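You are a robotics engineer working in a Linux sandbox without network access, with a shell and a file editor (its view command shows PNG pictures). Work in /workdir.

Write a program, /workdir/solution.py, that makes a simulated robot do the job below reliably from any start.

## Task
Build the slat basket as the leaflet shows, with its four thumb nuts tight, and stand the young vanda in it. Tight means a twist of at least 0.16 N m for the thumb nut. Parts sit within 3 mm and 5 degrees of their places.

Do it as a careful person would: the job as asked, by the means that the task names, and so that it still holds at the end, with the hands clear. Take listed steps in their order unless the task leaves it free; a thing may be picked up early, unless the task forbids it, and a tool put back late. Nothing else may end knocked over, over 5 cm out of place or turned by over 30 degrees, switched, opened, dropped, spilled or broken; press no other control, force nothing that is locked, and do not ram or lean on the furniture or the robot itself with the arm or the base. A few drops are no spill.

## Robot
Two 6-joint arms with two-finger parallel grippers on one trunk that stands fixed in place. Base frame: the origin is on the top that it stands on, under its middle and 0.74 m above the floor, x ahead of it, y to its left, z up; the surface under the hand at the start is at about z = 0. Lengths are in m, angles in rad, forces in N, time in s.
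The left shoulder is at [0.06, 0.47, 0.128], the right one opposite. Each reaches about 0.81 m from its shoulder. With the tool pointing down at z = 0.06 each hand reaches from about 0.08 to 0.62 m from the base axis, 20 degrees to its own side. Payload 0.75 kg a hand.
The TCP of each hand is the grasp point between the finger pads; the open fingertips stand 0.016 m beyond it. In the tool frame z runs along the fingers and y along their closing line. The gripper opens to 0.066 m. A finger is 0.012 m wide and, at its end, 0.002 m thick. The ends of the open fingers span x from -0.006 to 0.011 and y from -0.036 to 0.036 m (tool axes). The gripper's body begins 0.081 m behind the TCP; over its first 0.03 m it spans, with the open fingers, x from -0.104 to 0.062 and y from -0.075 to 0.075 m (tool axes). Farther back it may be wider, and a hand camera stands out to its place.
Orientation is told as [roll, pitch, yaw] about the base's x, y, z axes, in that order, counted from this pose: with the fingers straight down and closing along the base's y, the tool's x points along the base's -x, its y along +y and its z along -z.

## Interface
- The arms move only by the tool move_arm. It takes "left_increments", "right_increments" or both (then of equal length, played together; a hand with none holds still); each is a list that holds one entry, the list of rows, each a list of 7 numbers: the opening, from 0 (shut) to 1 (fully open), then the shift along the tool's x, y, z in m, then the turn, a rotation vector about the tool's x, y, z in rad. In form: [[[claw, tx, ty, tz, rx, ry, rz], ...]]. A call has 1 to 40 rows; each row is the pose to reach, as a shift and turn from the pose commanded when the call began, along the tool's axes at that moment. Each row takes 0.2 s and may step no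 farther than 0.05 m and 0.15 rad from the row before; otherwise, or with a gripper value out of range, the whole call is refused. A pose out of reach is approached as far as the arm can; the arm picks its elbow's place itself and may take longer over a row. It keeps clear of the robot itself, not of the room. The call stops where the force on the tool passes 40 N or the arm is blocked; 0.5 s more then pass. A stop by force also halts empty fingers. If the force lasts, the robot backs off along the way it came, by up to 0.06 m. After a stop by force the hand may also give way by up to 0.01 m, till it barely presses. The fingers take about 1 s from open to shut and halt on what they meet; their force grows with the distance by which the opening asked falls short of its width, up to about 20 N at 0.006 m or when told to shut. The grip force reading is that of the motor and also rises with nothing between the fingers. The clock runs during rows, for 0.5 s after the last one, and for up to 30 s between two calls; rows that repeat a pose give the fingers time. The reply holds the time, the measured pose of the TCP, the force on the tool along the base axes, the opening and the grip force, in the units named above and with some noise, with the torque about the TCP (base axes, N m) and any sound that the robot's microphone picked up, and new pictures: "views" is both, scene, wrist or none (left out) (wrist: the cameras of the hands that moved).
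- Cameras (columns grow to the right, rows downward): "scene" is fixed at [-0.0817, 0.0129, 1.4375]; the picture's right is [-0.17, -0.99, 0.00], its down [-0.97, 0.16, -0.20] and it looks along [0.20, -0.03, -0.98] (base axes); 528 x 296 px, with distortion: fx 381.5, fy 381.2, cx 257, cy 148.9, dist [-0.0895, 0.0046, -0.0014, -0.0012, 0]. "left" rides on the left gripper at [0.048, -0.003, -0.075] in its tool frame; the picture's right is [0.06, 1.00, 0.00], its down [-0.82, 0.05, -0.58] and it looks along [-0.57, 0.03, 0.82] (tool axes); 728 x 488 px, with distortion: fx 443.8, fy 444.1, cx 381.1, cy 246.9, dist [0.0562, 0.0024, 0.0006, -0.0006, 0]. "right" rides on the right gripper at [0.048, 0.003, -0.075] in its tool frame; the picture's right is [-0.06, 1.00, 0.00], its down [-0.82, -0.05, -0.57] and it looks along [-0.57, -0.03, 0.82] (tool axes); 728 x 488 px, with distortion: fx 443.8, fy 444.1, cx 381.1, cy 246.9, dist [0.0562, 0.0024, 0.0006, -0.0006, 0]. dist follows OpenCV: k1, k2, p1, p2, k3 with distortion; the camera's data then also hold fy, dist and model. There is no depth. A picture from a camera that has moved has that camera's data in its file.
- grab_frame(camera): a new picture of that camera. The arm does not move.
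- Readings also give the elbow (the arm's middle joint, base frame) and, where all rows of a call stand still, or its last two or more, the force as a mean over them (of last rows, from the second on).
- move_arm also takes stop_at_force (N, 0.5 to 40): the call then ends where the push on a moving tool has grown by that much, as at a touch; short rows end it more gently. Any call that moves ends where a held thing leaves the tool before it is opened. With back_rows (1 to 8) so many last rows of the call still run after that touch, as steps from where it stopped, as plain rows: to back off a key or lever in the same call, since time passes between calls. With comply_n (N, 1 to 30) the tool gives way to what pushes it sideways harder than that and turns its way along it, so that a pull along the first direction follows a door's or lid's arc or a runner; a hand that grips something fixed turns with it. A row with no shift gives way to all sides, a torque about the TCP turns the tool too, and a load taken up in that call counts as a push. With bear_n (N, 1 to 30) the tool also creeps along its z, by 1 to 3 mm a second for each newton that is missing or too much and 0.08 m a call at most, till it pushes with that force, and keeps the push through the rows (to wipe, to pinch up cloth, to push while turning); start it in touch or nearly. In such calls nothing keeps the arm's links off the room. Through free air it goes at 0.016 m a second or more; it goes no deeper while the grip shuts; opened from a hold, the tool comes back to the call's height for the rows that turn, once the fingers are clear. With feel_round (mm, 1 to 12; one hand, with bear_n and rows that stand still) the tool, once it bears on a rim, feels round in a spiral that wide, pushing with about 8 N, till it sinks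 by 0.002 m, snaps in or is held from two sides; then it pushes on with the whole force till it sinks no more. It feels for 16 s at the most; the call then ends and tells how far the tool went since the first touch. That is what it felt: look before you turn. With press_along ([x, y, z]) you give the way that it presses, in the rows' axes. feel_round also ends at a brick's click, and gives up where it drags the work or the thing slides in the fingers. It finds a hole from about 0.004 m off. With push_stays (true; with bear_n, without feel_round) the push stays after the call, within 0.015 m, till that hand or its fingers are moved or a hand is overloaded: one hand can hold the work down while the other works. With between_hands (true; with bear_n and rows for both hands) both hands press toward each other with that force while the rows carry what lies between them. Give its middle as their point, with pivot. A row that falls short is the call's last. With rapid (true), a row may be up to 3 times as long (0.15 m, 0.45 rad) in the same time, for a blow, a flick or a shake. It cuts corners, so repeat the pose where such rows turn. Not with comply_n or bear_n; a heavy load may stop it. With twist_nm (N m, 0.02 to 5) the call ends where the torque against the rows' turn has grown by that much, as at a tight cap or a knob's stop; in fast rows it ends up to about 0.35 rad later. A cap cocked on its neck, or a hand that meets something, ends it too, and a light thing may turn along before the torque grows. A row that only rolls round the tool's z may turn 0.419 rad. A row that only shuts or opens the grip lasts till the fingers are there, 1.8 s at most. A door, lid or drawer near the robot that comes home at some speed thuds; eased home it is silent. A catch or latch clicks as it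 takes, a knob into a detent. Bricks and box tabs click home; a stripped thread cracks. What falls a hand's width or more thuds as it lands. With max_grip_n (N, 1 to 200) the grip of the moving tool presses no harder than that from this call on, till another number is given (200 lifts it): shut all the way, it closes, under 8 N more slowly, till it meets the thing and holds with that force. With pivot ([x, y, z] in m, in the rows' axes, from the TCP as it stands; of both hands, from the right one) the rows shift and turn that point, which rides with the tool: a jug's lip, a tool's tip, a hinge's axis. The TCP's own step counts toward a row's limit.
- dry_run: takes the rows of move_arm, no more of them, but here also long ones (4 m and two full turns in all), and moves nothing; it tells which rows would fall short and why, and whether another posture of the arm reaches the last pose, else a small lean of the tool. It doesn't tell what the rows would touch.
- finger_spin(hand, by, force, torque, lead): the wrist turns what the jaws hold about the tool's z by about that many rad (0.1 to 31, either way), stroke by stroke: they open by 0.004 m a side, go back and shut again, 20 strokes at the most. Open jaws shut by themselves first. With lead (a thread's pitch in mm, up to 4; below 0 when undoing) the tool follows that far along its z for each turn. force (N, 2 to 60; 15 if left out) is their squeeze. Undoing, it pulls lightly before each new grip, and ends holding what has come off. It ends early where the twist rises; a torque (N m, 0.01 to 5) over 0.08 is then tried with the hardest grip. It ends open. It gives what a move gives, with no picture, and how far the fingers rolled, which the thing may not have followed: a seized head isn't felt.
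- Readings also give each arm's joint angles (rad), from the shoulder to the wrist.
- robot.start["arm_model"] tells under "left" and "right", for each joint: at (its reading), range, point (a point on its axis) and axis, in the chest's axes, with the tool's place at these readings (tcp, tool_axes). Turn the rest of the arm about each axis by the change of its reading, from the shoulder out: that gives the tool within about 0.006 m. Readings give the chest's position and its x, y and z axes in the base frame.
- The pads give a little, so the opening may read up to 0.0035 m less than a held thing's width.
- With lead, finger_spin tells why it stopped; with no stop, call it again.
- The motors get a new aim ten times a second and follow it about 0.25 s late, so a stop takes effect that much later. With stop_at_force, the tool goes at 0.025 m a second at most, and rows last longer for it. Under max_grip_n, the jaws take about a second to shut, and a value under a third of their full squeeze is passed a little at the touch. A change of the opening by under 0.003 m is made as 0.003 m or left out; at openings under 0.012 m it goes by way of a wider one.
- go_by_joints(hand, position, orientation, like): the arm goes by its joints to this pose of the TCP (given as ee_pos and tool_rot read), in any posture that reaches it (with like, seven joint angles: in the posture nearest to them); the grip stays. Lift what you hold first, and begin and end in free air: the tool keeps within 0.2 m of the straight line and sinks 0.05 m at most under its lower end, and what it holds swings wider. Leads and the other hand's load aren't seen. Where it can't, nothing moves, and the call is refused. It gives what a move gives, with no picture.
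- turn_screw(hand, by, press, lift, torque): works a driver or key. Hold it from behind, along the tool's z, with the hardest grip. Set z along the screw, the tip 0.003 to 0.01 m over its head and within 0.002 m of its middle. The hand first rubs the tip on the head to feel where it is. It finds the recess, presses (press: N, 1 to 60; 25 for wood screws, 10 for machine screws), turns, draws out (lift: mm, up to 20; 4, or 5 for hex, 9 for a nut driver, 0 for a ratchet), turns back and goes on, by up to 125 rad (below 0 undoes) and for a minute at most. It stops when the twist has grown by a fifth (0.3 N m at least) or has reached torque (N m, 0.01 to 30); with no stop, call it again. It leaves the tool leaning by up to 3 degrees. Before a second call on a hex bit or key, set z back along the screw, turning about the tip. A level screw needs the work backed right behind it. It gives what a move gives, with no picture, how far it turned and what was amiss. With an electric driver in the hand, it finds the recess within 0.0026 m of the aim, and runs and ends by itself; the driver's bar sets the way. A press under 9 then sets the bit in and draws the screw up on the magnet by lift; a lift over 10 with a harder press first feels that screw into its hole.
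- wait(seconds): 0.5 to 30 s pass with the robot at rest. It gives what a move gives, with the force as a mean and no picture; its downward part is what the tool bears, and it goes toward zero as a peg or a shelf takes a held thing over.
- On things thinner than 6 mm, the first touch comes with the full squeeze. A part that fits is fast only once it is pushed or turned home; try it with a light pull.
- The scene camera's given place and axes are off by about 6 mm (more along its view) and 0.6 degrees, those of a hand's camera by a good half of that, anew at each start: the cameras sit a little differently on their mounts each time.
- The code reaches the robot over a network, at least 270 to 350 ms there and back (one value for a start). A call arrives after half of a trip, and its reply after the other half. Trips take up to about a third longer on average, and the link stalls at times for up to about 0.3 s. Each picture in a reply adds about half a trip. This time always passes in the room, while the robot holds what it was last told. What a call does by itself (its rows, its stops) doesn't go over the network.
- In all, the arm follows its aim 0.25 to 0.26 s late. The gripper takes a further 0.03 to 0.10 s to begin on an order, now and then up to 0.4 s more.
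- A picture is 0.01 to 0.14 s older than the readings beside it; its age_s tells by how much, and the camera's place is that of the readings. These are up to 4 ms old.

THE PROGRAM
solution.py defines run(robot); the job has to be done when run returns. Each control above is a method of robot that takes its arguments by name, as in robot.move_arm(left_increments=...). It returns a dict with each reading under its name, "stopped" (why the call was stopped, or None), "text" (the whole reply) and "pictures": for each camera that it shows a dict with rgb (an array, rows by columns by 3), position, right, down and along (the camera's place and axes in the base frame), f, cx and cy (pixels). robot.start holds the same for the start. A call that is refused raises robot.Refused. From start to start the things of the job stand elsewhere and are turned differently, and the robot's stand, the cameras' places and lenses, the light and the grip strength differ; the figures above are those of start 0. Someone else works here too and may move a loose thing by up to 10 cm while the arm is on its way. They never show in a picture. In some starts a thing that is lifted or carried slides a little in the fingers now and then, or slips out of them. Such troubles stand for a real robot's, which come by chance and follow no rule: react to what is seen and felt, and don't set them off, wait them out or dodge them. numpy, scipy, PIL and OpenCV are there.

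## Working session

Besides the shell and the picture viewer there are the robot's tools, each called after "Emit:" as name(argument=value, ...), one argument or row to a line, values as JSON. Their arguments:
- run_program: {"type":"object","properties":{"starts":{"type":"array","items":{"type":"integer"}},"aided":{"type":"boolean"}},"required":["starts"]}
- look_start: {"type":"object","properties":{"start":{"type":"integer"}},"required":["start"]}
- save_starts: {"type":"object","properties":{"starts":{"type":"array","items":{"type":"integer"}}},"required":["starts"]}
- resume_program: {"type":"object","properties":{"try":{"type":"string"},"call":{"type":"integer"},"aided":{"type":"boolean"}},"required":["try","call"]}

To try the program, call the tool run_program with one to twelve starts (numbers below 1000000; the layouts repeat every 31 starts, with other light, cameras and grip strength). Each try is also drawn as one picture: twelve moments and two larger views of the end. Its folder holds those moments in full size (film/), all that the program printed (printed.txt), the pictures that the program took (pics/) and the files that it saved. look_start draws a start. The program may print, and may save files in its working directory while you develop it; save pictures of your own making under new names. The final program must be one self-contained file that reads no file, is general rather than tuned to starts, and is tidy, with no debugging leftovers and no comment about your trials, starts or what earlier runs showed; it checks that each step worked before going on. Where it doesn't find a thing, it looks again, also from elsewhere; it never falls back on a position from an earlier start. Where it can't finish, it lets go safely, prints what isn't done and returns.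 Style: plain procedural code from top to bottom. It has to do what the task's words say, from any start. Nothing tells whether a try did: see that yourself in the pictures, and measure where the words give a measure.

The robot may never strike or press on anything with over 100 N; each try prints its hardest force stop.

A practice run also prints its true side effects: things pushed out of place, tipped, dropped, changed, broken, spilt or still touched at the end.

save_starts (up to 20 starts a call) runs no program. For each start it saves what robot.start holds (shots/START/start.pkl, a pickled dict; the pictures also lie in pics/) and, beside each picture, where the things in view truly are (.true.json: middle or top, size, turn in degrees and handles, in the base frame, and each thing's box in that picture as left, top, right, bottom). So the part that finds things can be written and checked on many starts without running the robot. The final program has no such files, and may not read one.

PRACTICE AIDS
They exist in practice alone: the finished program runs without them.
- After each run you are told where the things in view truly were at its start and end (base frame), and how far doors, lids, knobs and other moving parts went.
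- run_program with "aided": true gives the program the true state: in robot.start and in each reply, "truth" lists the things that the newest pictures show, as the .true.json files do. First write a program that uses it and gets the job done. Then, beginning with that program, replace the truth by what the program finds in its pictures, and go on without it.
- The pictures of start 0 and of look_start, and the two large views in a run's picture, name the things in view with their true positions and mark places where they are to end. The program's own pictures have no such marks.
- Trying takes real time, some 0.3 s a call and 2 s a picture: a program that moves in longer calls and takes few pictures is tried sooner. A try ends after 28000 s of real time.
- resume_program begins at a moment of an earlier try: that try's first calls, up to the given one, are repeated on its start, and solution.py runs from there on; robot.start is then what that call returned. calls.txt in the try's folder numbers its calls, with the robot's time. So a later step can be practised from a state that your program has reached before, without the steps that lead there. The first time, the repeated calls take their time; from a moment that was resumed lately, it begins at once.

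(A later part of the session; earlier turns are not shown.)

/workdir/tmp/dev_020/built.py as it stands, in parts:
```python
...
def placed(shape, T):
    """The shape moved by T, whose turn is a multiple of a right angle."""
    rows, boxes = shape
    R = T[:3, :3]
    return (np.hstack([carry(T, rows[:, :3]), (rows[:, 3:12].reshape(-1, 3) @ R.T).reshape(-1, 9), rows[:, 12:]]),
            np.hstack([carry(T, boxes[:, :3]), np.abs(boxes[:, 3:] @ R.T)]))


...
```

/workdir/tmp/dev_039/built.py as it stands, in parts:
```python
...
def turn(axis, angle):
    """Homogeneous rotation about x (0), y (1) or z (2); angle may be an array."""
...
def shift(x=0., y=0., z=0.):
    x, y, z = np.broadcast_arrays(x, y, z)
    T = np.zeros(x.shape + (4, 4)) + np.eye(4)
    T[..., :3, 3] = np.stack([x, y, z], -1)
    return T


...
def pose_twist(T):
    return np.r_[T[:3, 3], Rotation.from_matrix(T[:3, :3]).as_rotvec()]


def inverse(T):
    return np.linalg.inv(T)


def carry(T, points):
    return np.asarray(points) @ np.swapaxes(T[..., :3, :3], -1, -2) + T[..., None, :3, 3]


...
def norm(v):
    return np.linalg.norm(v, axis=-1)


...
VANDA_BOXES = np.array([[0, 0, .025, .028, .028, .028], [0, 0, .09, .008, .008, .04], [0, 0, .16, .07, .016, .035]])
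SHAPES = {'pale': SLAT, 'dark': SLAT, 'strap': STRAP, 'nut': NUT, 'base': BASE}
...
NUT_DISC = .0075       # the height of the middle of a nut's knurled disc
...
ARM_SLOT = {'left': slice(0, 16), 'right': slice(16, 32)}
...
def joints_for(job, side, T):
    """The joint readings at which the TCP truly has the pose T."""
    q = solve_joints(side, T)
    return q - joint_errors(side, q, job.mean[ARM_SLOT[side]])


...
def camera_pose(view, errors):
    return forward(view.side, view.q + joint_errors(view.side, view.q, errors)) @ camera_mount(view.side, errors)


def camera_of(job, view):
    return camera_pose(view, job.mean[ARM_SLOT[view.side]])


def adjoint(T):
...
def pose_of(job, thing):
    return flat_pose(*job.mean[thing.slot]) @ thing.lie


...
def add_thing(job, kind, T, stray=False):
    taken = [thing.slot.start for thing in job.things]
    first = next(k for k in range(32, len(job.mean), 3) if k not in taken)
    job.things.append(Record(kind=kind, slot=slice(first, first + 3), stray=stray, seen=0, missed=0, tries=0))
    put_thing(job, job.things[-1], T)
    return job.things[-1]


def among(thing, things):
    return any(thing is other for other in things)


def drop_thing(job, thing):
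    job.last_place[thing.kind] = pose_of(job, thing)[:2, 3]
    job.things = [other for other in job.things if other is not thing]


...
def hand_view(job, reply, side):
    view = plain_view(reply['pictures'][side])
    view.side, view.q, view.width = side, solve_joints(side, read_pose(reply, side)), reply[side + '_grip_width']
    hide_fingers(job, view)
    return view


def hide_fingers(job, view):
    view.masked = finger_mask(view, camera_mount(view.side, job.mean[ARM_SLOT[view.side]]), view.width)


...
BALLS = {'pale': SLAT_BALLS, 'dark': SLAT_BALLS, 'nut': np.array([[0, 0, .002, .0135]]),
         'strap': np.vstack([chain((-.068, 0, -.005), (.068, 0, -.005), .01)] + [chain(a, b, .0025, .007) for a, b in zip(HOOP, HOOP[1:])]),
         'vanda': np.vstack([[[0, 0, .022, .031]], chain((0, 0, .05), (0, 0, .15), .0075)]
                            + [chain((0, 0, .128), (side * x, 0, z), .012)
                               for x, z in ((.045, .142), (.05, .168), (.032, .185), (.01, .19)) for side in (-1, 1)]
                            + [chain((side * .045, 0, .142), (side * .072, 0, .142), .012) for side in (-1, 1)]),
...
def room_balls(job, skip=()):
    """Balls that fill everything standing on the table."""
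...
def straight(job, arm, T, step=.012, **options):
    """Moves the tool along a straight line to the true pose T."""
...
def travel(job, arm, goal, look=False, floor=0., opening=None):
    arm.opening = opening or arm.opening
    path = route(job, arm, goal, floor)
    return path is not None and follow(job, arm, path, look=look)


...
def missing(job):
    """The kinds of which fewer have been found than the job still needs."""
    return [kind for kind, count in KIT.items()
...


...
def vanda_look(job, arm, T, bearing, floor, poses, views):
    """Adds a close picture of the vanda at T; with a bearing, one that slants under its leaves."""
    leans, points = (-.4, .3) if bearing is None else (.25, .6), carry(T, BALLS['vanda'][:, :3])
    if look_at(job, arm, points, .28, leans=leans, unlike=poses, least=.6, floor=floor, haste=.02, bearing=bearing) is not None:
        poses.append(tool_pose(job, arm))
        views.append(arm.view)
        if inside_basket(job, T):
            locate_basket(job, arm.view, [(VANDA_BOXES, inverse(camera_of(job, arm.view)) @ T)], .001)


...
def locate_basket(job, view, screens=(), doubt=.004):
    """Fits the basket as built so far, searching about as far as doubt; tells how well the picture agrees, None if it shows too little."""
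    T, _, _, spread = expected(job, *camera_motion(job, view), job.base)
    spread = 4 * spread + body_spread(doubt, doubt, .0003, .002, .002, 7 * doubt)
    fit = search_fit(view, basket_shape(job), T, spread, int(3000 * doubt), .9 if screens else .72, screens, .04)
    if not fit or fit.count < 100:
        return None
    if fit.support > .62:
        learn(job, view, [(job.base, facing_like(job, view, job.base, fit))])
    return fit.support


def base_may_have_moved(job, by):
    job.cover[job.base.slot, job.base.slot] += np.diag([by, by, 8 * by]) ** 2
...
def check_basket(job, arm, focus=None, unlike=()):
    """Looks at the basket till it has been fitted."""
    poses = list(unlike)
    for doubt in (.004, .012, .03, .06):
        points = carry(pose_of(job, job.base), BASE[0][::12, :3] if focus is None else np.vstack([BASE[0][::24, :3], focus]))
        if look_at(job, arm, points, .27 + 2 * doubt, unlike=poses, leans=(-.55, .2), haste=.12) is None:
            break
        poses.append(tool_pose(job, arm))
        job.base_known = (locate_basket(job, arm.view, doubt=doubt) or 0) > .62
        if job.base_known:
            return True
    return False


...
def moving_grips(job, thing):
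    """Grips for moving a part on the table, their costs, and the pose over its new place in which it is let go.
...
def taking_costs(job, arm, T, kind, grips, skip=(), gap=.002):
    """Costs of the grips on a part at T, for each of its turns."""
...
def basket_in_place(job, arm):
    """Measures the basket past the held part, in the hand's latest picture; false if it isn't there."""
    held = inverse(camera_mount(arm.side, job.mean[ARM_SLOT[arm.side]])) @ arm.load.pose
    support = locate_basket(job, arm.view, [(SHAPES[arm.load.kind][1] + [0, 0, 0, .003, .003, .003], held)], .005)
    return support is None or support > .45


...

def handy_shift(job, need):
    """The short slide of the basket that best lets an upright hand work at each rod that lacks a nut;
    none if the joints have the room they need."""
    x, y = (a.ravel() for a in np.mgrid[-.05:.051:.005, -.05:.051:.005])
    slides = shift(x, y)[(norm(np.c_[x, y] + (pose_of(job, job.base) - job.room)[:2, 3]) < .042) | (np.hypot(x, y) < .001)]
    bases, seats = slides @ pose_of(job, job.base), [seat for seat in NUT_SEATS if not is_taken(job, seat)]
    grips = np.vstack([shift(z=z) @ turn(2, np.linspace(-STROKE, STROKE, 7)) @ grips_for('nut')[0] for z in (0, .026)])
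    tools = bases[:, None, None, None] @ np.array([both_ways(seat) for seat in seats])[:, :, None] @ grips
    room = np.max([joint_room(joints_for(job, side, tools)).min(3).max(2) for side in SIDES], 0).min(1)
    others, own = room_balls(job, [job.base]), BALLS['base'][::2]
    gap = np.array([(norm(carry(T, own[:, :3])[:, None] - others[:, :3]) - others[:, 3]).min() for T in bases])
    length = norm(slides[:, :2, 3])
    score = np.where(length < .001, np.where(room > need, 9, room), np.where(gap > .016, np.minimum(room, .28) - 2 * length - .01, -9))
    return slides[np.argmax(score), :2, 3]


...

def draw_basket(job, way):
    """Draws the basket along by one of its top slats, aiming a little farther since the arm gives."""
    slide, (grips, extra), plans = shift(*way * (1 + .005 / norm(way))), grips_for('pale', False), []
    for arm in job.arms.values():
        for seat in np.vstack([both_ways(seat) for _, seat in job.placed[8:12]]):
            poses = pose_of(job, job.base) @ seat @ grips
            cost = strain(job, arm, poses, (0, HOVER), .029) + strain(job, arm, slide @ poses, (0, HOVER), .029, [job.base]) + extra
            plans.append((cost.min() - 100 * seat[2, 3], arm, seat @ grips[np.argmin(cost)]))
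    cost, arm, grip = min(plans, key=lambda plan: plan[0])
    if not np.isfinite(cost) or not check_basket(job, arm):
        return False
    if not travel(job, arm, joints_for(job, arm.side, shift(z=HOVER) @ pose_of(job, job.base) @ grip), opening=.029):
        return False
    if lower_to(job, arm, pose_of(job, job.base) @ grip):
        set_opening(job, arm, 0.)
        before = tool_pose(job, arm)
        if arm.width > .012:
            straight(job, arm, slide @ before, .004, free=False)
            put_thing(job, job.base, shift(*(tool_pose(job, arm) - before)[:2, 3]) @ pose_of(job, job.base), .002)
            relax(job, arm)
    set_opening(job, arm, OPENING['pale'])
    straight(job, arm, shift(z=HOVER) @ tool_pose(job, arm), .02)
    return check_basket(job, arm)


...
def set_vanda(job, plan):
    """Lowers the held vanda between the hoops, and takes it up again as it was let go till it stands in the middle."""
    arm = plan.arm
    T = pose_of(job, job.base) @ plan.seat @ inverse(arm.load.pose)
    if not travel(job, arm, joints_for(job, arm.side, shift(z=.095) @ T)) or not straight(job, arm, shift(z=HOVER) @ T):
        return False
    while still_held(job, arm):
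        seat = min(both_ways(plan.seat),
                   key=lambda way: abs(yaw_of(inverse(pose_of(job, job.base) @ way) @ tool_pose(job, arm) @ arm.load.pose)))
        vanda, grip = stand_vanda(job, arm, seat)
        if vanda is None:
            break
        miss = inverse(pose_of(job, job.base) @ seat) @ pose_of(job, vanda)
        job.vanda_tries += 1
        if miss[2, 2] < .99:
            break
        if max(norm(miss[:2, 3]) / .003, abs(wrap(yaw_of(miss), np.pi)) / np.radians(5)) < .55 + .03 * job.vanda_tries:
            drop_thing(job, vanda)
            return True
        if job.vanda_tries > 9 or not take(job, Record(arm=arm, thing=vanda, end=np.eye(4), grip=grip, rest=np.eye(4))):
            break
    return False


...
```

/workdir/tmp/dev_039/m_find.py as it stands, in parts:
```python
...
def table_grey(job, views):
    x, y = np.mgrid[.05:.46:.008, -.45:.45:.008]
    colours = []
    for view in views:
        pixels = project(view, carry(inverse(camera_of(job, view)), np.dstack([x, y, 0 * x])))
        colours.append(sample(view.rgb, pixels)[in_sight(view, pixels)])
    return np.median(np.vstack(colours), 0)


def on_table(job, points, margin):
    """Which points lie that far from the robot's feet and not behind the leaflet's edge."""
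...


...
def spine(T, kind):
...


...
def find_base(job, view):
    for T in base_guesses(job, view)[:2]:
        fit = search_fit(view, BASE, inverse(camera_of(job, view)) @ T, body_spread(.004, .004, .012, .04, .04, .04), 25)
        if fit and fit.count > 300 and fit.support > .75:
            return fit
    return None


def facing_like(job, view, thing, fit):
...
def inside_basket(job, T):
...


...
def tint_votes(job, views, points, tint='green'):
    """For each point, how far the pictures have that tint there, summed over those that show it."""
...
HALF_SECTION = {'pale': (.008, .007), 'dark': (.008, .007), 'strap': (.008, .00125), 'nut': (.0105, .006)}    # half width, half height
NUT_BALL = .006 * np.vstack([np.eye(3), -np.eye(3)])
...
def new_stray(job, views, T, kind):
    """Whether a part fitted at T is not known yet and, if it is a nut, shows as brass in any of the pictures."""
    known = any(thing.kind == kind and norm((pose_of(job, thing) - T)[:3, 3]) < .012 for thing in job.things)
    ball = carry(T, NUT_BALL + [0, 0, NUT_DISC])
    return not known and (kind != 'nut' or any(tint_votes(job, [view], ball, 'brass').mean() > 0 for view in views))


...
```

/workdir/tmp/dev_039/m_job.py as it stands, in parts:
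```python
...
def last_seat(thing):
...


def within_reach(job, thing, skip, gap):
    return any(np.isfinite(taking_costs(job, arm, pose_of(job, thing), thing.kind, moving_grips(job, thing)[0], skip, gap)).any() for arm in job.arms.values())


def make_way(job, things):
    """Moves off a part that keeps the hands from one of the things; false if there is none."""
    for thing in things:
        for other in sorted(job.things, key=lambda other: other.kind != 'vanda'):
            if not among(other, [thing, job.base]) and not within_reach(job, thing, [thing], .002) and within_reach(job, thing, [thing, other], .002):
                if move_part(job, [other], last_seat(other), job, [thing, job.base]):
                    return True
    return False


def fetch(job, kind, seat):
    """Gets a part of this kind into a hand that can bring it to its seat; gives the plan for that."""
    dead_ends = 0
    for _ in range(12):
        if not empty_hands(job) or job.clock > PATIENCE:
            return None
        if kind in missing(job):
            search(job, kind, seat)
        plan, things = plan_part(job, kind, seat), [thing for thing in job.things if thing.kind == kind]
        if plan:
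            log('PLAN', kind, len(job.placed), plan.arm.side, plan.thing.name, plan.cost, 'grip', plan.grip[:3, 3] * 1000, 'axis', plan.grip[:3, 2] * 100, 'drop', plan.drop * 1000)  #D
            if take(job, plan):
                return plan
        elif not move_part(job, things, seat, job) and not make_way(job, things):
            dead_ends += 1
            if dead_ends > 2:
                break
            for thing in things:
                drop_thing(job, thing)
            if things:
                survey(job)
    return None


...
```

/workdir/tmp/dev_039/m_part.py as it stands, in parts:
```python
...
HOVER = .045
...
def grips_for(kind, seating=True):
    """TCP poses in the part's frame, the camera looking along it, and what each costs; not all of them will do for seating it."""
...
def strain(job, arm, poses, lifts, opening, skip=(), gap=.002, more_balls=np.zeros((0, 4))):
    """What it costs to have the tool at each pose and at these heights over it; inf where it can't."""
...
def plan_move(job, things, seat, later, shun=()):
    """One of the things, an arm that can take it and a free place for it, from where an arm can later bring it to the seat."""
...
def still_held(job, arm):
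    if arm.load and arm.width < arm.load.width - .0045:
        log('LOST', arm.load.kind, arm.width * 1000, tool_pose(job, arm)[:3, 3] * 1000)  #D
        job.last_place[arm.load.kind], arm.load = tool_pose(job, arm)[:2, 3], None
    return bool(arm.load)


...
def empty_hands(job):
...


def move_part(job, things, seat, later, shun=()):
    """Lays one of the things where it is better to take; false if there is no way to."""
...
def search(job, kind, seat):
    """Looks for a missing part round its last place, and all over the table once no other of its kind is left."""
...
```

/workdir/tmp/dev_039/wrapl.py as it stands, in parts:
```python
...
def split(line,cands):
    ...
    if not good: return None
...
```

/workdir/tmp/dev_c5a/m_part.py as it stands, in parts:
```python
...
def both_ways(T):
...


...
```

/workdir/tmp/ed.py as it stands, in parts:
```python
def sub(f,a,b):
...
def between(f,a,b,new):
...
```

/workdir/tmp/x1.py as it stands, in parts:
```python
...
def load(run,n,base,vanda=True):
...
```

```bash
cd /workdir && cat > tmp/q1.py <<'E'
import sys; sys.path.insert(0,'/workdir/tmp')
from x1 import *
for s,job,V,true in pickle.load(open('/workdir/tmp/vset2.pkl','rb')):
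    print(s,[(v.n,v.side[0],round(float(v.support),2)) for v in V],(true[:2,3]*1000).round(1))
E
python3 tmp/q1.py; cat dev/m_plan.py; sed -n 1,80p dev/m_edge.py
```

```text
169 [(597, 'l', 0.78), (598, 'l', 0.77), (599, 'l', 0.75)] [0.3 0.9]
170 [(737, 'r', 0.84), (738, 'r', 0.85), (739, 'r', 0.72), (740, 'r', 0.73)] [0.2 0.7]
171 [(666, 'r', 0.79), (667, 'r', 0.84), (668, 'r', 0.76)] [ 0.7 -0.5]
172 [(680, 'l', 0.76), (681, 'l', 0.72), (683, 'l', 0.7)] [ 0.3 -1.2]
174 [(636, 'l', 0.7), (637, 'l', 0.79), (638, 'l', 0.76)] [-0.6  2.5]
175 [(863, 'l', 0.81), (864, 'l', 0.78), (865, 'l', 0.77)] [0.7 0.9]
177 [(713, 'l', 0.76), (714, 'l', 0.69), (715, 'l', 0.73)] [ 0.4 -3.2]
179 [(652, 'r', 0.87), (653, 'r', 0.74), (654, 'r', 0.73)] [0.3 0.2]
180 [(641, 'l', 0.85), (642, 'l', 0.77), (643, 'l', 0.75)] [0.7 1.2]
188 [(754, 'r', 0.75), (755, 'r', 0.85), (756, 'r', 0.74)] [ 2.2 -0.2]
190 [(682, 'l', 0.75), (683, 'l', 0.71), (685, 'l', 0.75)] [-0.1 -0.4]
from m_est import *

# ---------------------------------------------------------------- keeping clear: the hand as solids, the room as balls

TRAVEL_GAP, ABOVE_ALL, ROOM_HALF_WIDTH, SHELF_DEPTH = .02, .215, .69, .36
LEAFLET_HALF_WIDTH, LEAFLET_TALL, LEAFLET_LEAN = .213, .32, .42


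def frustum(z0, first, z1, second):
    """Outward planes and corners of the solid between two rectangles (x from, x to, y from, y to), z0 > z1."""
    planes = [[0, 0, 1, -z0], [0, 0, -1, z1]]
    for k in range(4):
        slope = (second[k] - first[k]) / (z1 - z0)
        planes.append(np.array([k < 2, k >= 2, -slope, slope * z0 - first[k]]) * (-1, 1)[k % 2] / np.hypot(1, slope))
    return np.array(planes), np.array([[r[i], r[j], z] for z, r in ((z0, first), (z1, second)) for i in (0, 1) for j in (2, 3)])


def block(x0, x1, y0, y1, z0, z1):
    return frustum(z1, (x0, x1, y0, y1), z0, (x0, x1, y0, y1))


def moved_solid(solid, T):
    return solid[0] @ inverse(T), carry(T, solid[1])


HAND_BODY = [block(-.021, .024, -.078, .078, -.102, -.073), block(.042, .065, -.012, .012, -.095, -.072), block(.02, .045, -.008, .008, -.092, -.08),
             block(-.112, -.035, -.028, .028, -.145, -.096), block(-.038, .038, -.038, .038, -.235, -.09)]
FINGER = [frustum(.0165, (-.003, .01, 0, .003), -.045, (-.027, .031, .002, .029)), block(-.027, .031, .002, .029, -.074, -.045)]
SOLIDS = {'pale': [block(-.075, .075, -.008, .008, 0, SLAT_TALL)], 'nut': [block(-.011, .011, -.011, .011, 0, NUT_TALL)],
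          'strap': [block(-.075, .075, -.008, .008, 0, STRAP_TALL), block(-.027, .027, -.002, .002, 0, .061)],
          'vanda': [block(-.027, .027, -.027, .027, 0, .05), block(-.083, .083, -.016, .016, .115, .2)]}
SOLIDS['dark'] = SOLIDS['pale']


def hand_solids(opening, load=None):
    fingers = [moved_solid(part, np.diag([1., sign, 1, 1]) @ shift(y=opening / 2)) for part in FINGER for sign in (-1, 1)]
    return HAND_BODY + fingers + ([moved_solid(part, load.pose) for part in SOLIDS[load.kind]] if load else [])


def chain(a, b, radius, step=None):
    count = int(norm(np.subtract(b, a)) / (step or radius)) + 2
    return np.c_[np.linspace(a, b, count), np.full(count, radius)]


def moved_balls(balls, T):
    return np.c_[carry(T, balls[:, :3]), balls[:, 3]]


SLAT_BALLS = chain((-.067, 0, .0055), (.067, 0, .0055), .009)
BALLS = {'pale': SLAT_BALLS, 'dark': SLAT_BALLS, 'nut': np.array([[0, 0, .002, .0135]]),
         'strap': np.vstack([chain((-.068, 0, -.005), (.068, 0, -.005), .01)] + [chain(a, b, .0025, .007) for a, b in zip(HOOP, HOOP[1:])]),
         'vanda': np.vstack([[[0, 0, .022, .031]], chain((0, 0, .05), (0, 0, .15), .0075)]
                            + [chain((0, 0, .128), (side * x, 0, z), .012) for x, z in ((.045, .142), (.05, .168), (.032, .185), (.01, .19)) for side in (-1, 1)]
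                            + [chain((side * .045, 0, .142), (side * .072, 0, .142), .012) for side in (-1, 1)]),
         'base': np.vstack([moved_balls(SLAT_BALLS, shift(y=y)) for y in (-PITCH, PITCH)]
                           + [moved_balls(SLAT_BALLS, flat_pose(x, 0, np.pi / 2, SLAT_TALL)) for x in (-.029, 0, .029)]
                           + [chain((x, y, .016), (x, y, ROD_TOP - .0025), .0025, .007) for x, y in CORNERS])}
FIXTURES = np.vstack([[[0, 0, .02, .055], [-.005, 0, .07, .042]], chain((-.02, 0, .1), (-.05, 0, .7), .028)]
                     + [np.array([[0, 0, -.2, .232], [0, 0, .04, .066], [0, 0, .12, .06], [-.1, 0, 0, .06]]) + [*at[:2], 0, 0] for at in SHOULDER.values()])


def leaflet_balls(T):
    edge = LEAFLET_HALF_WIDTH - .018
    rows = [chain((0, -edge, up), (0, edge, up), .02, .022) for up in np.linspace(.005, LEAFLET_TALL - .015, 15)]
    foot = [chain((.03, y, -.01), (.16, y, -.01), .02) for y in (-edge, edge)]
    return moved_balls(np.vstack([moved_balls(np.vstack(rows), turn(1, LEAFLET_LEAN) @ shift(x=.018)), *foot]), T)


def true_frames(job, side, q):
    return arm_frames(side, q + joint_errors(side, q, job.mean[ARM_SLOT[side]]))


def arm_balls(job, arm):
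    shoulder, elbow, wrist, tcp = true_frames(job, arm.side, arm.q)
    hand = [chain((0, 0, 0), (0, 0, -.06), .035), chain((0, -.045, -.105), (0, .045, -.105), .04), chain((.04, 0, -.095), (-.075, 0, -.125), .04), chain((0, 0, -.14), (0, 0, -.2), .055)]
    return np.vstack([chain(shoulder[:3, 3], elbow[:3, 3], .055), chain(elbow[:3, 3], wrist[:3, 3], .05), moved_balls(np.vstack(hand), tcp)])


def other_arm(job, arm):
    return job.arms[SIDES[arm.side == 'left']]


def room_balls(job, skip=()):
    """Balls that fill everything standing on the table."""
    things = [thing for thing in job.things if not among(thing, skip)]
    balls = [FIXTURES, job.leaflet_balls] + [moved_balls(BALLS[thing.kind], pose_of(job, thing)) for thing in things]
    if among(job.base, things):
        balls += [moved_balls(BALLS[kind], pose_of(job, job.base) @ seat) for kind, seat in job.placed]
    return np.vstack(balls)


def gap_to_segment(a, b, balls):
    way, offset = (b - a)[:, None], balls[:, :3] - a[:, None]
    along = np.clip((offset * way).sum(-1) / (way * way).sum(-1), 0, 1)
    return (norm(offset - along[..., None] * way) - balls[:, 3]).min(1, initial=1.)


def clearance(job, side, q, solids, balls, floor=0.):
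    """For each row of joints, the least distance of the hand's solids and the arm from the balls, the table and the walls."""
    if np.size(q) > 6 * 200:
        return np.concatenate([clearance(job, side, q[k:k + 200], solids, balls, floor) for k in range(0, len(q), 200)])
    shoulder, elbow, wrist, tcp = true_frames(job, side, np.atleast_2d(q))
    planes, corners = np.array([solid[0] for solid in solids], np.float32), carry(tcp, np.vstack([solid[1] for solid in solids]))
    low, high = corners.min((0, 1)) - .04, corners.max((0, 1)) + .04
    near = balls[((balls[:, :3] + balls[:, 3:] > low) & (balls[:, :3] - balls[:, 3:] < high)).all(1)]
    local = carry(inverse(tcp), near[:, :3]).astype(np.float32)
    beyond = [np.maximum(*[local @ planes[:, j, :3].T + planes[:, j, 3] for j in (k, k + 1)]) for k in (0, 2, 4)]
    depth = np.sqrt(sum(np.maximum(b, 0) ** 2 for b in beyond)) + np.minimum(np.max(beyond, 0), 0)
    tall = balls[(balls[:, 2] + balls[:, 3] > .07) & (norm(balls[:, :2] - SHOULDER[side][:2]) > .01)]
    room = carry(inverse(job.room), corners)
    return np.min([(depth - near[:, 3:]).min((1, 2), initial=.04), corners[..., 2].min(1) - floor,
                   ROOM_HALF_WIDTH - np.abs(room[..., 1]).max(1), SHELF_DEPTH - room[..., 0].max(1),
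                   gap_to_segment(shoulder[:, :3, 3], elbow[:, :3, 3], tall) - .06, gap_to_segment(elbow[:, :3, 3], wrist[:, :3, 3], tall) - .04], 0)


def dense_path(path, step=.012):
    rows = [path[:1]]
    for a, b in zip(path, path[1:]):
        rows.append(np.linspace(a, b, int(np.abs(b - a) @ [.45, .45, .3, .2, .2, .1] / step) + 2)[1:])
    return np.vstack(rows)


def keeps_clear(job, trip, path):
    """Whether a joint path keeps the travel gap, less only near the trip's ends."""
    q = dense_path(np.vstack(path))
    if own_room(q).min() < trip.own_room:
        return False
    need = np.minimum(TRAVEL_GAP, (trip.gaps + .15 * norm(forward(trip.side, q)[:, None, :3, 3] - trip.tips)).min(1))
    return all((clearance(job, trip.side, q[k::4], trip.solids, trip.balls, trip.floor) >= need[k::4]).all() for k in range(min(4, len(q))))


def way_out(job, trip, q):
    """Joints from which the hand can come straight down, or in along its fingers, to q."""
    T = forward(trip.side, q)
    outs = solve_joints(trip.side, np.array([pose for d in (.11, .07, .04) for pose in (shift(z=d) @ T, T @ shift(z=-d))]))
    return next((out for out in [*outs, q - [0, .15, 0, 0, 0, 0]] if joint_room(out) > .03 and keeps_clear(job, trip, [q, out])), q)


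def route(job, arm, goal, floor=0.):
    """Joint waypoints to the goal; None where there is no way."""
    ends = np.array([arm.q, goal])
    trip = Record(side=arm.side, solids=hand_solids(max(arm.opening, arm.width), arm.load), floor=floor, tips=forward(arm.side, ends)[:, :3, 3],
                  balls=np.vstack([room_balls(job), arm_balls(job, other_arm(job, arm))]))
    trip.gaps = clearance(job, arm.side, ends, trip.solids, trip.balls, floor) - .0015
    trip.own_room = min(.025, own_room(ends).min() - .002)
    for count in (150, 500) if np.isfinite(goal).all() else ():
        first, last = ends if count < 500 else [way_out(job, trip, q) for q in ends]
        lifts = job.dice.normal([0, -.3, 0, 0, 0, 0], [.15, .25, .3, .1, .1, .2], (count, 2, 6))
        lifts *= np.linspace(.15, 1.4, count)[:, None, None]
        lifts[..., 4] -= lifts[..., 1] + lifts[..., 2]
        vias = first + np.sort(np.clip(job.dice.uniform(-.3, 1.3, (count, 2, 1)), 0, 1), 1) * (last - first) + lifts
        for via in [vias[0, :0]] + [via[k % 3 == 1:2 - (k % 3 == 2)] for k, via in enumerate(vias) if joint_room(via).min() > .03]:
            if keeps_clear(job, trip, [first, via, last]):
                return np.vstack([first, via, last, goal])
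    return None


def blocked_sight(job, eye, points, skip=()):
    """Which points lie behind something tall."""
    balls = room_balls(job, skip)
    return gap_to_segment(np.broadcast_to(eye, points.shape), points, balls[balls[:, 2] + balls[:, 3] > .04]) < .004
from m_kin import *

# ---------------------------------------------------------------- shapes for edge fitting
# A shape is rows of edge samples (point, tangent, the two face normals, a rod's signed radius)
# and the boxes (middle, half size) that hide what lies behind them.


def edge_rows(points, tangents, first=(0, 0, 0), second=(0, 0, 0), radius=0.):
    return np.hstack([np.broadcast_to(np.asarray(a, float), (len(points), 3)) for a in (points, tangents, first, second)]
                     + [np.full((len(points), 1), radius)])


def line_rows(a, b, *rest, step=.0025, **more):
    a, b = np.array(a, float), np.array(b, float)
    count = max(2, int(norm(b - a) / step))
    return edge_rows(a + (np.arange(count)[:, None] + .5) / count * (b - a), (b - a) / norm(b - a), *rest, **more)


def box_shape(middle, half):
    rows, axes = [], np.eye(3)
    for a in range(3):
        b, c = (a + 1) % 3, (a + 2) % 3
        for i, j in ((1, 1), (1, -1), (-1, 1), (-1, -1)) * (half[a] > .002):
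            corner, along = middle + i * half[b] * axes[b] + j * half[c] * axes[c], (half[a] - .001) * axes[a]
            rows.append(line_rows(corner - along, corner + along, i * axes[b], j * axes[c], step=.003 if half[a] > .02 else .002))
    return np.vstack(rows), np.array([[*middle, *half]])


def rod_shape(a, b, radius):
    return np.vstack([line_rows(a, b, radius=r) for r in (radius, -radius)]), np.zeros((0, 6))


def ring_shape(middle, radius, count, face=1, wall=0):
    angle = np.arange(count) * 2 * np.pi / count
    out = np.c_[np.cos(angle), np.sin(angle), 0 * angle]
    return edge_rows(middle + radius * out, np.cross([0, 0, 1], out), (0, 0, face), wall * out), np.zeros((0, 6))


def joined(shapes):
    return tuple(np.vstack(part) for part in zip(*shapes))


def moved_shape(shape, T, step=1):
    """The shape moved by T, whose turn is a multiple of a right angle, with every step-th of its edge samples."""
    rows, boxes, R = shape[0][::step], shape[1], T[:3, :3]
    return (np.hstack([carry(T, rows[:, :3]), (rows[:, 3:12].reshape(-1, 3) @ R.T).reshape(-1, 9), rows[:, 12:]]),
            np.hstack([carry(T, boxes[:, :3]), np.abs(boxes[:, 3:] @ R.T)]))


# ---------------------------------------------------------------- pictures

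def project(view, points):
    """Pixels of points given in the camera's frame."""
    xy = points[..., :2] / np.maximum(points[..., 2:], 1e-4)
    x, y = np.moveaxis(np.clip(xy, -3, 3), -1, 0)
    k1, k2, p1, p2, k3 = view.dist
    r = x * x + y * y
    gain = 1 + r * (k1 + r * (k2 + r * k3))
    bent = [x * gain + 2 * p1 * x * y + p2 * (r + 2 * x * x), y * gain + p1 * (r + 2 * y * y) + 2 * p2 * x * y]
    return np.stack(bent, -1) * view.focal + view.centre


def pixel_rays(view, pixels):
    xy = (np.asarray(pixels, float) - view.centre) / view.focal
    ray = np.concatenate([xy, np.ones(xy.shape[:-1] + (1,))], -1)
    for _ in range(5):
        ray[..., :2] += xy - (project(view, ray) - view.centre) / view.focal
    return ray


def on_plane(camera, rays, z):
    way = rays @ camera[:3, :3].T
    return camera[:3, 3] + way * ((z - camera[2, 3]) / np.minimum(way[..., 2:], -1e-3))


def sample(image, pixels):
    grid = np.ascontiguousarray(pixels, np.float32).reshape(-1, pixels.shape[-2], 2)
    out = cv2.remap(image, grid, None, cv2.INTER_LINEAR, borderMode=cv2.BORDER_REPLICATE)
    return out.reshape(pixels.shape[:-1] + image.shape[2:])
```

```bash
cd /workdir && cat > tmp/e40.py <<'E'
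import sys; sys.path.insert(0,'/workdir/tmp')
from ed import *
# pictures tied to the basket
sub(E,'''def camera_of(job, view):
    return camera_pose(view, job.mean[ARM_SLOT[view.side]])
''','''def camera_of(job, view):
    """The camera's pose from the arm's joints, or from the basket where the picture has been tied to that."""
    return camera_pose(view, job.mean[ARM_SLOT[view.side]]) if view.tie is None else pose_of(job, job.base) @ view.tie
''')
sub(E,'''    hide_fingers(job, view)
    return view
''','''    view.tie = None
    hide_fingers(job, view)
    return view
''')
sub(L,'''        if inside_basket(job, T):
            locate_basket(job, arm.view, [(VANDA_BOXES, inverse(camera_of(job, arm.view)) @ T)], .001)
''','''        fit = inside_basket(job, T) and locate_basket(job, arm.view, [(VANDA_BOXES, inverse(camera_of(job, arm.view)) @ T)], .001)
        if fit and fit.support > .62:
            log('   tie', pose_twist(inverse(pose_of(job, job.base)) @ camera_of(job, arm.view) @ fit.T) * 1000)  #D
            arm.view.tie = inverse(fit.T)
''')
sub(L,'''searching about as far as doubt; tells how well the picture agrees, None if it shows too little."""''','''searching about as far as doubt; None if the picture shows too little."""''')
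sub(L,'''    return fit.support


def overlay''','''    return fit


def overlay''')
sub(L,'''        job.base_known = (locate_basket(job, arm.view, doubt=doubt) or 0) > .62
''','''        fit = locate_basket(job, arm.view, doubt=doubt)
        job.base_known = bool(fit) and fit.support > .62
''')
sub(R,'''    support = locate_basket(job, arm.view, [(SHAPES[arm.load.kind][1] + [0, 0, 0, .003, .003, .003], held)], .005)
    return support is None or support > .45
''','''    fit = locate_basket(job, arm.view, [(SHAPES[arm.load.kind][1] + [0, 0, 0, .003, .003, .003], held)], .005)
    return not fit or fit.support > .45
''')
sub(F,'''    for view in views:
        sight = axis[10]''','''    for view in [view for view in views if view.tie is not None] or views:
        sight = axis[10]''')
sub(N,'< .55 + .03 * job.vanda_tries','< .41 + .04 * job.vanda_tries')
# phantoms and empty grips
sub(F,'''    """Whether a part fitted at T is not known yet and, if it is a nut, shows as brass in any of the pictures."""
    known = any(thing.kind == kind and norm((pose_of(job, thing) - T)[:3, 3]) < .012 for thing in job.things)
    ball = carry(T, NUT_BALL + [0, 0, NUT_DISC])
    return not known and (kind != 'nut' or any(tint_votes(job, [view], ball, 'brass').mean() > 0 for view in views))
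''','''    """Whether a part fitted at T is new and real: a nut shows as brass in some picture, and a bar is no edge of the leaflet."""
    if any(thing.kind == kind and norm((pose_of(job, thing) - T)[:3, 3]) < .012 for thing in job.things):
        return False
    if kind == 'nut':
        return any(tint_votes(job, [view], carry(T, NUT_BALL + [0, 0, NUT_DISC]), 'brass').mean() > 0 for view in views)
    return on_table(job, spine(T, kind), .015).mean() > .4
''')
sub(P,'arm.width < arm.load.width - .0045:','arm.width < max(arm.load.width - .0045, .0008):')
# drawing the basket aside
sub(N,'''def handy_shift(job, need):''','''def gaps_round_basket(job, ways):
    """For each shift of the basket, how far it then is from the other things."""
    others, own = room_balls(job, [job.base]), carry(pose_of(job, job.base), BALLS['base'][::2, :3])
    return np.array([(norm(own[:, None] + [*way, 0] - others[:, :3]) - others[:, 3]).min() for way in ways])


def handy_shift(job, need):''')
sub(N,'''    others, own = room_balls(job, [job.base]), BALLS['base'][::2]
    gap = np.array([(norm(carry(T, own[:, :3])[:, None] - others[:, :3]) - others[:, 3]).min() for T in bases])
    length = norm(slides[:, :2, 3])
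''','''    gap, length = gaps_round_basket(job, slides[:, :2, 3]), norm(slides[:, :2, 3])
''')
between(N,'def draw_basket(job, way):','''    if not travel(job, arm, joints_for(job, arm.side, shift(z=HOVER) @ pose_of(job, job.base) @ grip), opening=.029)''','''def plan_draw(job, way):
    """The arm and the grip on one of the top slats for drawing the basket that way; None if there is none."""
    (grips, extra), plans = grips_for('pale', False), []
    seats = [turned for kind, seat in job.placed[:12][-4:] for turned in both_ways(seat)]
    for arm in job.arms.values():
        for seat in seats:
            poses = pose_of(job, job.base) @ seat @ grips
            cost = strain(job, arm, poses, (0, HOVER), .029) + strain(job, arm, shift(*way) @ poses, (0, HOVER), .029, [job.base]) + extra
            plans.append(Record(cost=cost.min() - 100 * seat[2, 3], arm=arm, grip=seat @ grips[np.argmin(cost)]))
    return min([plan for plan in plans if np.isfinite(plan.cost)], key=lambda plan: plan.cost, default=None)


def draw_basket(job, way):
    """Draws the basket along by one of its top slats, aiming a little farther since the arm gives."""
    way = way * (1 + .005 / norm(way))
    plan = plan_draw(job, way)
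    if not plan or not check_basket(job, plan.arm):
        return False
    arm, grip = plan.arm, plan.grip
''')
sub(N,'straight(job, arm, slide @ before, .004, free=False)','straight(job, arm, shift(*way) @ before, .004, free=False)')
sub(J,'''def fetch(job, kind, seat):''','''def with_basket_moved(job, way):
    """What is known, but with the basket shifted that way."""
    mean = job.mean.copy()
    mean[job.base.slot] += [*way, 0]
    return Record(**{**vars(job), 'mean': mean})


def way_aside(job, thing):
    """The shortest free slide of the basket that lets a hand at the thing beside it; None if there is none."""
    if inside_basket(job, pose_of(job, thing)) or within_reach(job, thing, [thing], .002) or not within_reach(job, thing, [thing, job.base], .004):
        return None
    for way in np.vstack([length * turn(2, np.arange(16) * np.pi / 8)[:, :2, 0] for length in np.arange(.03, .1, .015)]):
        gaps, moved = gaps_round_basket(job, np.linspace(0 * way, way, 5)), with_basket_moved(job, .8 * way)
        if gaps[1:].min() > min(gaps[0], .016) and within_reach(moved, thing, [thing], .004) and plan_draw(job, 1.15 * way) and plan_draw(moved, -way):
            return way
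    return None


def draw_aside(job, things, seat):
    """Draws the basket away from a part that lies too close to it, moves the part and draws the basket back; false if that is of no use."""
    home, way = pose_of(job, job.base), next((way for way in (way_aside(job, thing) for thing in things) if way is not None), None)
    log('ASIDE', way is not None and way * 1000)  #D
    if way is None:
        return False
    draw_basket(job, way)
    for _ in range(3):
        if empty_hands(job) and things[0].kind in missing(job):
            search(job, things[0].kind, seat)
        later = with_basket_moved(job, (home - pose_of(job, job.base))[:2, 3])
        shut_in = [thing for thing in job.things if thing.kind == things[0].kind and not within_reach(later, thing, [thing], .002)]
        if not empty_hands(job) or not move_part(job, shut_in, seat, later, [job.base]):
            break
    way = (home - pose_of(job, job.base))[:2, 3]
    if empty_hands(job) and norm(way) > .01 and gaps_round_basket(job, [way / 2, way]).min() > .009:
        draw_basket(job, way)
    return True


def fetch(job, kind, seat):''')
sub(J,'elif not move_part(job, things, seat, job) and not make_way(job, things):','elif not (move_part(job, things, seat, job) or make_way(job, things) or draw_aside(job, things, seat)):')
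E
python3 tmp/e40.py && python3 dev/build.py | grep -v "unused local"; grep -n "plain_view\|Record(\*\*{\*\*vars(view" dev/m_*.py
cat > tmp/q2.py <<'E'
import sys,time,glob,pickle; sys.path.insert(0,'/workdir/dev')
from m_job import *
import m_part
m_part.log=lambda *a:None
def side(kind):
    wide,tall=HALF_SECTION[kind]; return shift(z=wide)@turn(0,-np.pi/2-.11*(kind=='strap'))@shift(z=-tall)
cases={'strap side y-':('strap',shift(0,-.125)@side('strap')),'strap side y+':('strap',shift(0,.125)@turn(2,np.pi)@side('strap')),
 'strap side x-':('strap',shift(-.1,0)@turn(2,np.pi/2)@side('strap')),'strap side x+':('strap',shift(.1,0)@turn(2,-np.pi/2)@side('strap')),
 'slat y':('pale',shift(0,.092)),'slat x':('pale',shift(-.095,0)@turn(2,np.pi/2)),'nut':('nut',shift(.02,.09))}
for p in ('p13','p7'):
  for f in sorted(glob.glob(f'/workdir/runs/034_start*/job_*_{p}.pkl'))[:4]:
    job=pickle.load(open(f,'rb')); out=[]; t=time.time()
    for a in job.arms.values(): a.barred=getattr(a,'barred',[])
    for name,(kind,T) in cases.items():
        th=add_thing(job,kind,pose_of(job,job.base)@T,stray=True)
        r=within_reach(job,th,[th],.002); w=way_aside(job,th); pl=None
        if w is not None:
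            pl=plan_move(with_basket_moved(job,w),[th],last_seat(th),job,[job.base])
        out.append(f'{name}: {"reach" if r else None if w is None else ((w*1000).round().tolist(), pl and round(pl.cost,1))}'+('' if r or w is not None else ' free=%s'%within_reach(job,th,[th,job.base],.004))); drop_thing(job,th)
    print(p,f.split('/')[-2],round(time.time()-t),out,flush=True)
E
timeout 200 python3 tmp/q2.py
```

```text
unused globals ['layer_seats', 'rod_shape']
twice []
2498 lines
dev/m_edge.py:158:def plain_view(picture):
dev/m_est.py:146:    bare = Record(**{**vars(view), 'masked': np.zeros_like(view.masked)})
dev/m_est.py:155:    view = plain_view(reply['pictures'][side])
p13 034_start58 18 ['strap side y-: ([60.0, 0.0], np.float64(5.1))', 'strap side y+: ([-42.0, -17.0], np.float64(4.6))', 'strap side x-: ([30.0, 0.0], np.float64(4.5))', 'strap side x+: ([-21.0, 21.0], np.float64(5.0))', 'slat y: ([30.0, 0.0], np.float64(9.9))', 'slat x: ([30.0, 0.0], np.float64(2.2))', 'nut: reach']
p13 034_start59 19 ['strap side y-: ([60.0, 0.0], np.float64(3.5))', 'strap side y+: ([-42.0, -17.0], np.float64(6.4))', 'strap side x-: ([30.0, 0.0], np.float64(5.0))', 'strap side x+: ([-28.0, -11.0], np.float64(4.4))', 'slat y: ([30.0, 0.0], np.float64(9.9))', 'slat x: ([30.0, 0.0], np.float64(3.3))', 'nut: reach']
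p13 034_start60 21 ['strap side y-: ([42.0, 42.0], np.float64(4.3))', 'strap side y+: ([-42.0, -17.0], np.float64(4.6))', 'strap side x-: ([30.0, 0.0], np.float64(4.5))', 'strap side x+: ([-21.0, 21.0], np.float64(5.7))', 'slat y: ([30.0, 0.0], np.float64(9.9))', 'slat x: ([30.0, 0.0], np.float64(2.2))', 'nut: reach']
p13 034_start61 24 ['strap side y-: ([55.0, 23.0], np.float64(5.2))', 'strap side y+: ([-0.0, -45.0], np.float64(3.3))', 'strap side x-: ([30.0, 0.0], np.float64(5.1))', 'strap side x+: ([-21.0, 21.0], np.float64(4.7))', 'slat y: ([30.0, 0.0], np.float64(9.9))', 'slat x: ([30.0, 0.0], np.float64(2.2))', 'nut: reach']
p7 034_start58 15 ['strap side y-: reach', 'strap side y+: reach', 'strap side x-: ([30.0, 0.0], np.float64(4.3))', 'strap side x+: ([-11.0, 28.0], np.float64(5.1))', 'slat y: ([30.0, 0.0], np.float64(9.1))', 'slat x: ([30.0, 0.0], np.float64(1.5))', 'nut: reach']
p7 034_start59 14 ['strap side y-: reach', 'strap side y+: reach', 'strap side x-: ([30.0, 0.0], np.float64(4.8))', 'strap side x+: ([-28.0, -11.0], np.float64(4.2))', 'slat y: ([30.0, 0.0], np.float64(9.1))', 'slat x: ([30.0, 0.0], np.float64(2.6))', 'nut: reach']
p7 034_start60 16 ['strap side y-: reach', 'strap side y+: reach', 'strap side x-: ([30.0, 0.0], np.float64(4.3))', 'strap side x+: ([-11.0, 28.0], np.float64(5.6))', 'slat y: ([30.0, 0.0], np.float64(9.1))', 'slat x: ([30.0, 0.0], np.float64(1.5))', 'nut: reach']
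p7 034_start61 16 ['strap side y-: reach', 'strap side y+: reach', 'strap side x-: ([45.0, 0.0], np.float64(4.8))', 'strap side x+: ([-11.0, 28.0], np.float64(5.4))', 'slat y: ([30.0, 0.0], np.float64(9.1))', 'slat x: ([30.0, 0.0], np.float64(1.6))', 'nut: reach']
```

```bash
cd /workdir && cat > tmp/e41.py <<'E'
import sys; sys.path.insert(0,'/workdir/tmp')
from ed import *
between(J,'def within_reach(job, thing, skip, gap):','def make_way','''def reach_cost(job, thing, skip):
    """What the best grip for moving the thing costs, with those to skip out of the way; inf if there is none."""
    grips, extra, _ = moving_grips(job, thing)
    return min((taking_costs(job, arm, pose_of(job, thing), thing.kind, grips, skip) + extra).min() for arm in job.arms.values())


def shut_in(job, thing):
    return np.isinf(reach_cost(job, thing, [thing]))


def in_the_way(job, other, thing):
    return shut_in(job, thing) and np.isfinite(reach_cost(job, thing, [thing, other]))


''')
sub(J,'''            if not among(other, [thing, job.base]) and not within_reach(job, thing, [thing], .002) and within_reach(job, thing, [thing, other], .002):
                if move_part(job, [other], last_seat(other), job, [thing, job.base]):
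                    return True
''','''            if not among(other, [thing, job.base]) and in_the_way(job, other, thing) and move_part(job, [other], last_seat(other), job, [thing, job.base]):
                return True
''')
between(J,'def way_aside(job, thing):','def draw_aside','''def way_aside(job, thing):
    """The free slide of the basket that best lets a hand at the thing beside it; None if there is none."""
    if inside_basket(job, pose_of(job, thing)) or not in_the_way(job, job.base, thing):
        return None
    ways = np.vstack([length * turn(2, np.arange(12) * np.pi / 6)[:, :2, 0] for length in (.035, .06, .085)])
    gaps = np.array([gaps_round_basket(job, share * ways) for share in np.linspace(0, 1, 5)])
    ways = ways[gaps[1:].min(0) > np.minimum(gaps[0], .016)]
    costs = [reach_cost(with_basket_moved(job, .75 * way), thing, [thing]) + 30 * norm(way) for way in ways]
    able = (ways[k] for k in np.argsort(costs) if np.isfinite(costs[k]))
    return next((way for way in able if plan_draw(job, way + .005 * way / norm(way)) and plan_draw(with_basket_moved(job, way), -way)), None)


''')
sub(J,'''        shut_in = [thing for thing in job.things if thing.kind == things[0].kind and not within_reach(later, thing, [thing], .002)]
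        if not empty_hands(job) or not move_part(job, shut_in, seat, later, [job.base]):''','''        close = [thing for thing in job.things if thing.kind == things[0].kind and shut_in(later, thing)]
        if not empty_hands(job) or not move_part(job, close, seat, later, [job.base]):''')
sub(N,'''    (grips, extra), plans = grips_for('pale', False), []
    seats = [turned for kind, seat in job.placed[:12][-4:] for turned in both_ways(seat)]
''','''    (grips, extra), plans = grips_for('pale', False), []
    seats = [turned for _, seat in job.placed[:12][-4:] for turned in both_ways(seat)]
''')
E
python3 tmp/e41.py && python3 dev/build.py | grep -v "unused local"; grep -n within_reach dev/m_*.py
sed -i 's/r=within_reach(job,th,\[th\],.002)/r=not shut_in(job,th)/; s/within_reach(job,th,\[th,job.base\],.004)/reach_cost(job,th,[th,job.base])/; s/\[:4\]/[:1]/' tmp/q2.py; timeout 100 python3 tmp/q2.py
cat > tmp/q3.py <<'E'
import sys,time,glob,pickle; sys.path.insert(0,'/workdir/dev')
from m_job import *
job=pickle.load(open(glob.glob('/workdir/runs/034_start58/job_*_p13.pkl')[0],'rb'))
print([(t.kind,(job.mean[t.slot]*1000).round()) for t in job.things],job.room[:2,3],job.leaflet,[(k,s[:3,3]) for k,s in job.placed[12:]])
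E
python3 tmp/q3.py
```

```text
unused globals ['layer_seats', 'rod_shape']
twice []
2506 lines
p13 034_start58 26 ['strap side y-: ([0.0, 60.0], np.float64(4.9))', 'strap side y+: ([-0.0, -60.0], np.float64(3.3))', 'strap side x-: ([18.0, 30.0], np.float64(3.3))', 'strap side x+: ([-17.0, 30.0], np.float64(5.7))', 'slat y: ([-0.0, -85.0], np.float64(2.0))', 'slat x: ([30.0, -18.0], np.float64(2.1))', 'nut: reach']
p7 034_start58 18 ['strap side y-: reach', 'strap side y+: reach', 'strap side x-: ([18.0, 30.0], np.float64(3.3))', 'strap side x+: ([-17.0, 30.0], np.float64(4.8))', 'slat y: ([18.0, -30.0], np.float64(1.5))', 'slat x: ([30.0, -18.0], np.float64(1.5))', 'nut: reach']
[('base', array([345.,  24., -20.])), ('nut', array([464., 160.,  -4.])), ('nut', array([ 71., 101.,  33.])), ('nut', array([197., 118.,  -0.])), ('strap', array([  191.,   386., -1366.])), ('nut', array([480.,  38., -18.])), ('vanda', array([ 468., -387.,   87.]))] [0.4 0. ] [0.2 0. ] [('strap', array([ 0. , -0.1,  0.1]))]
```

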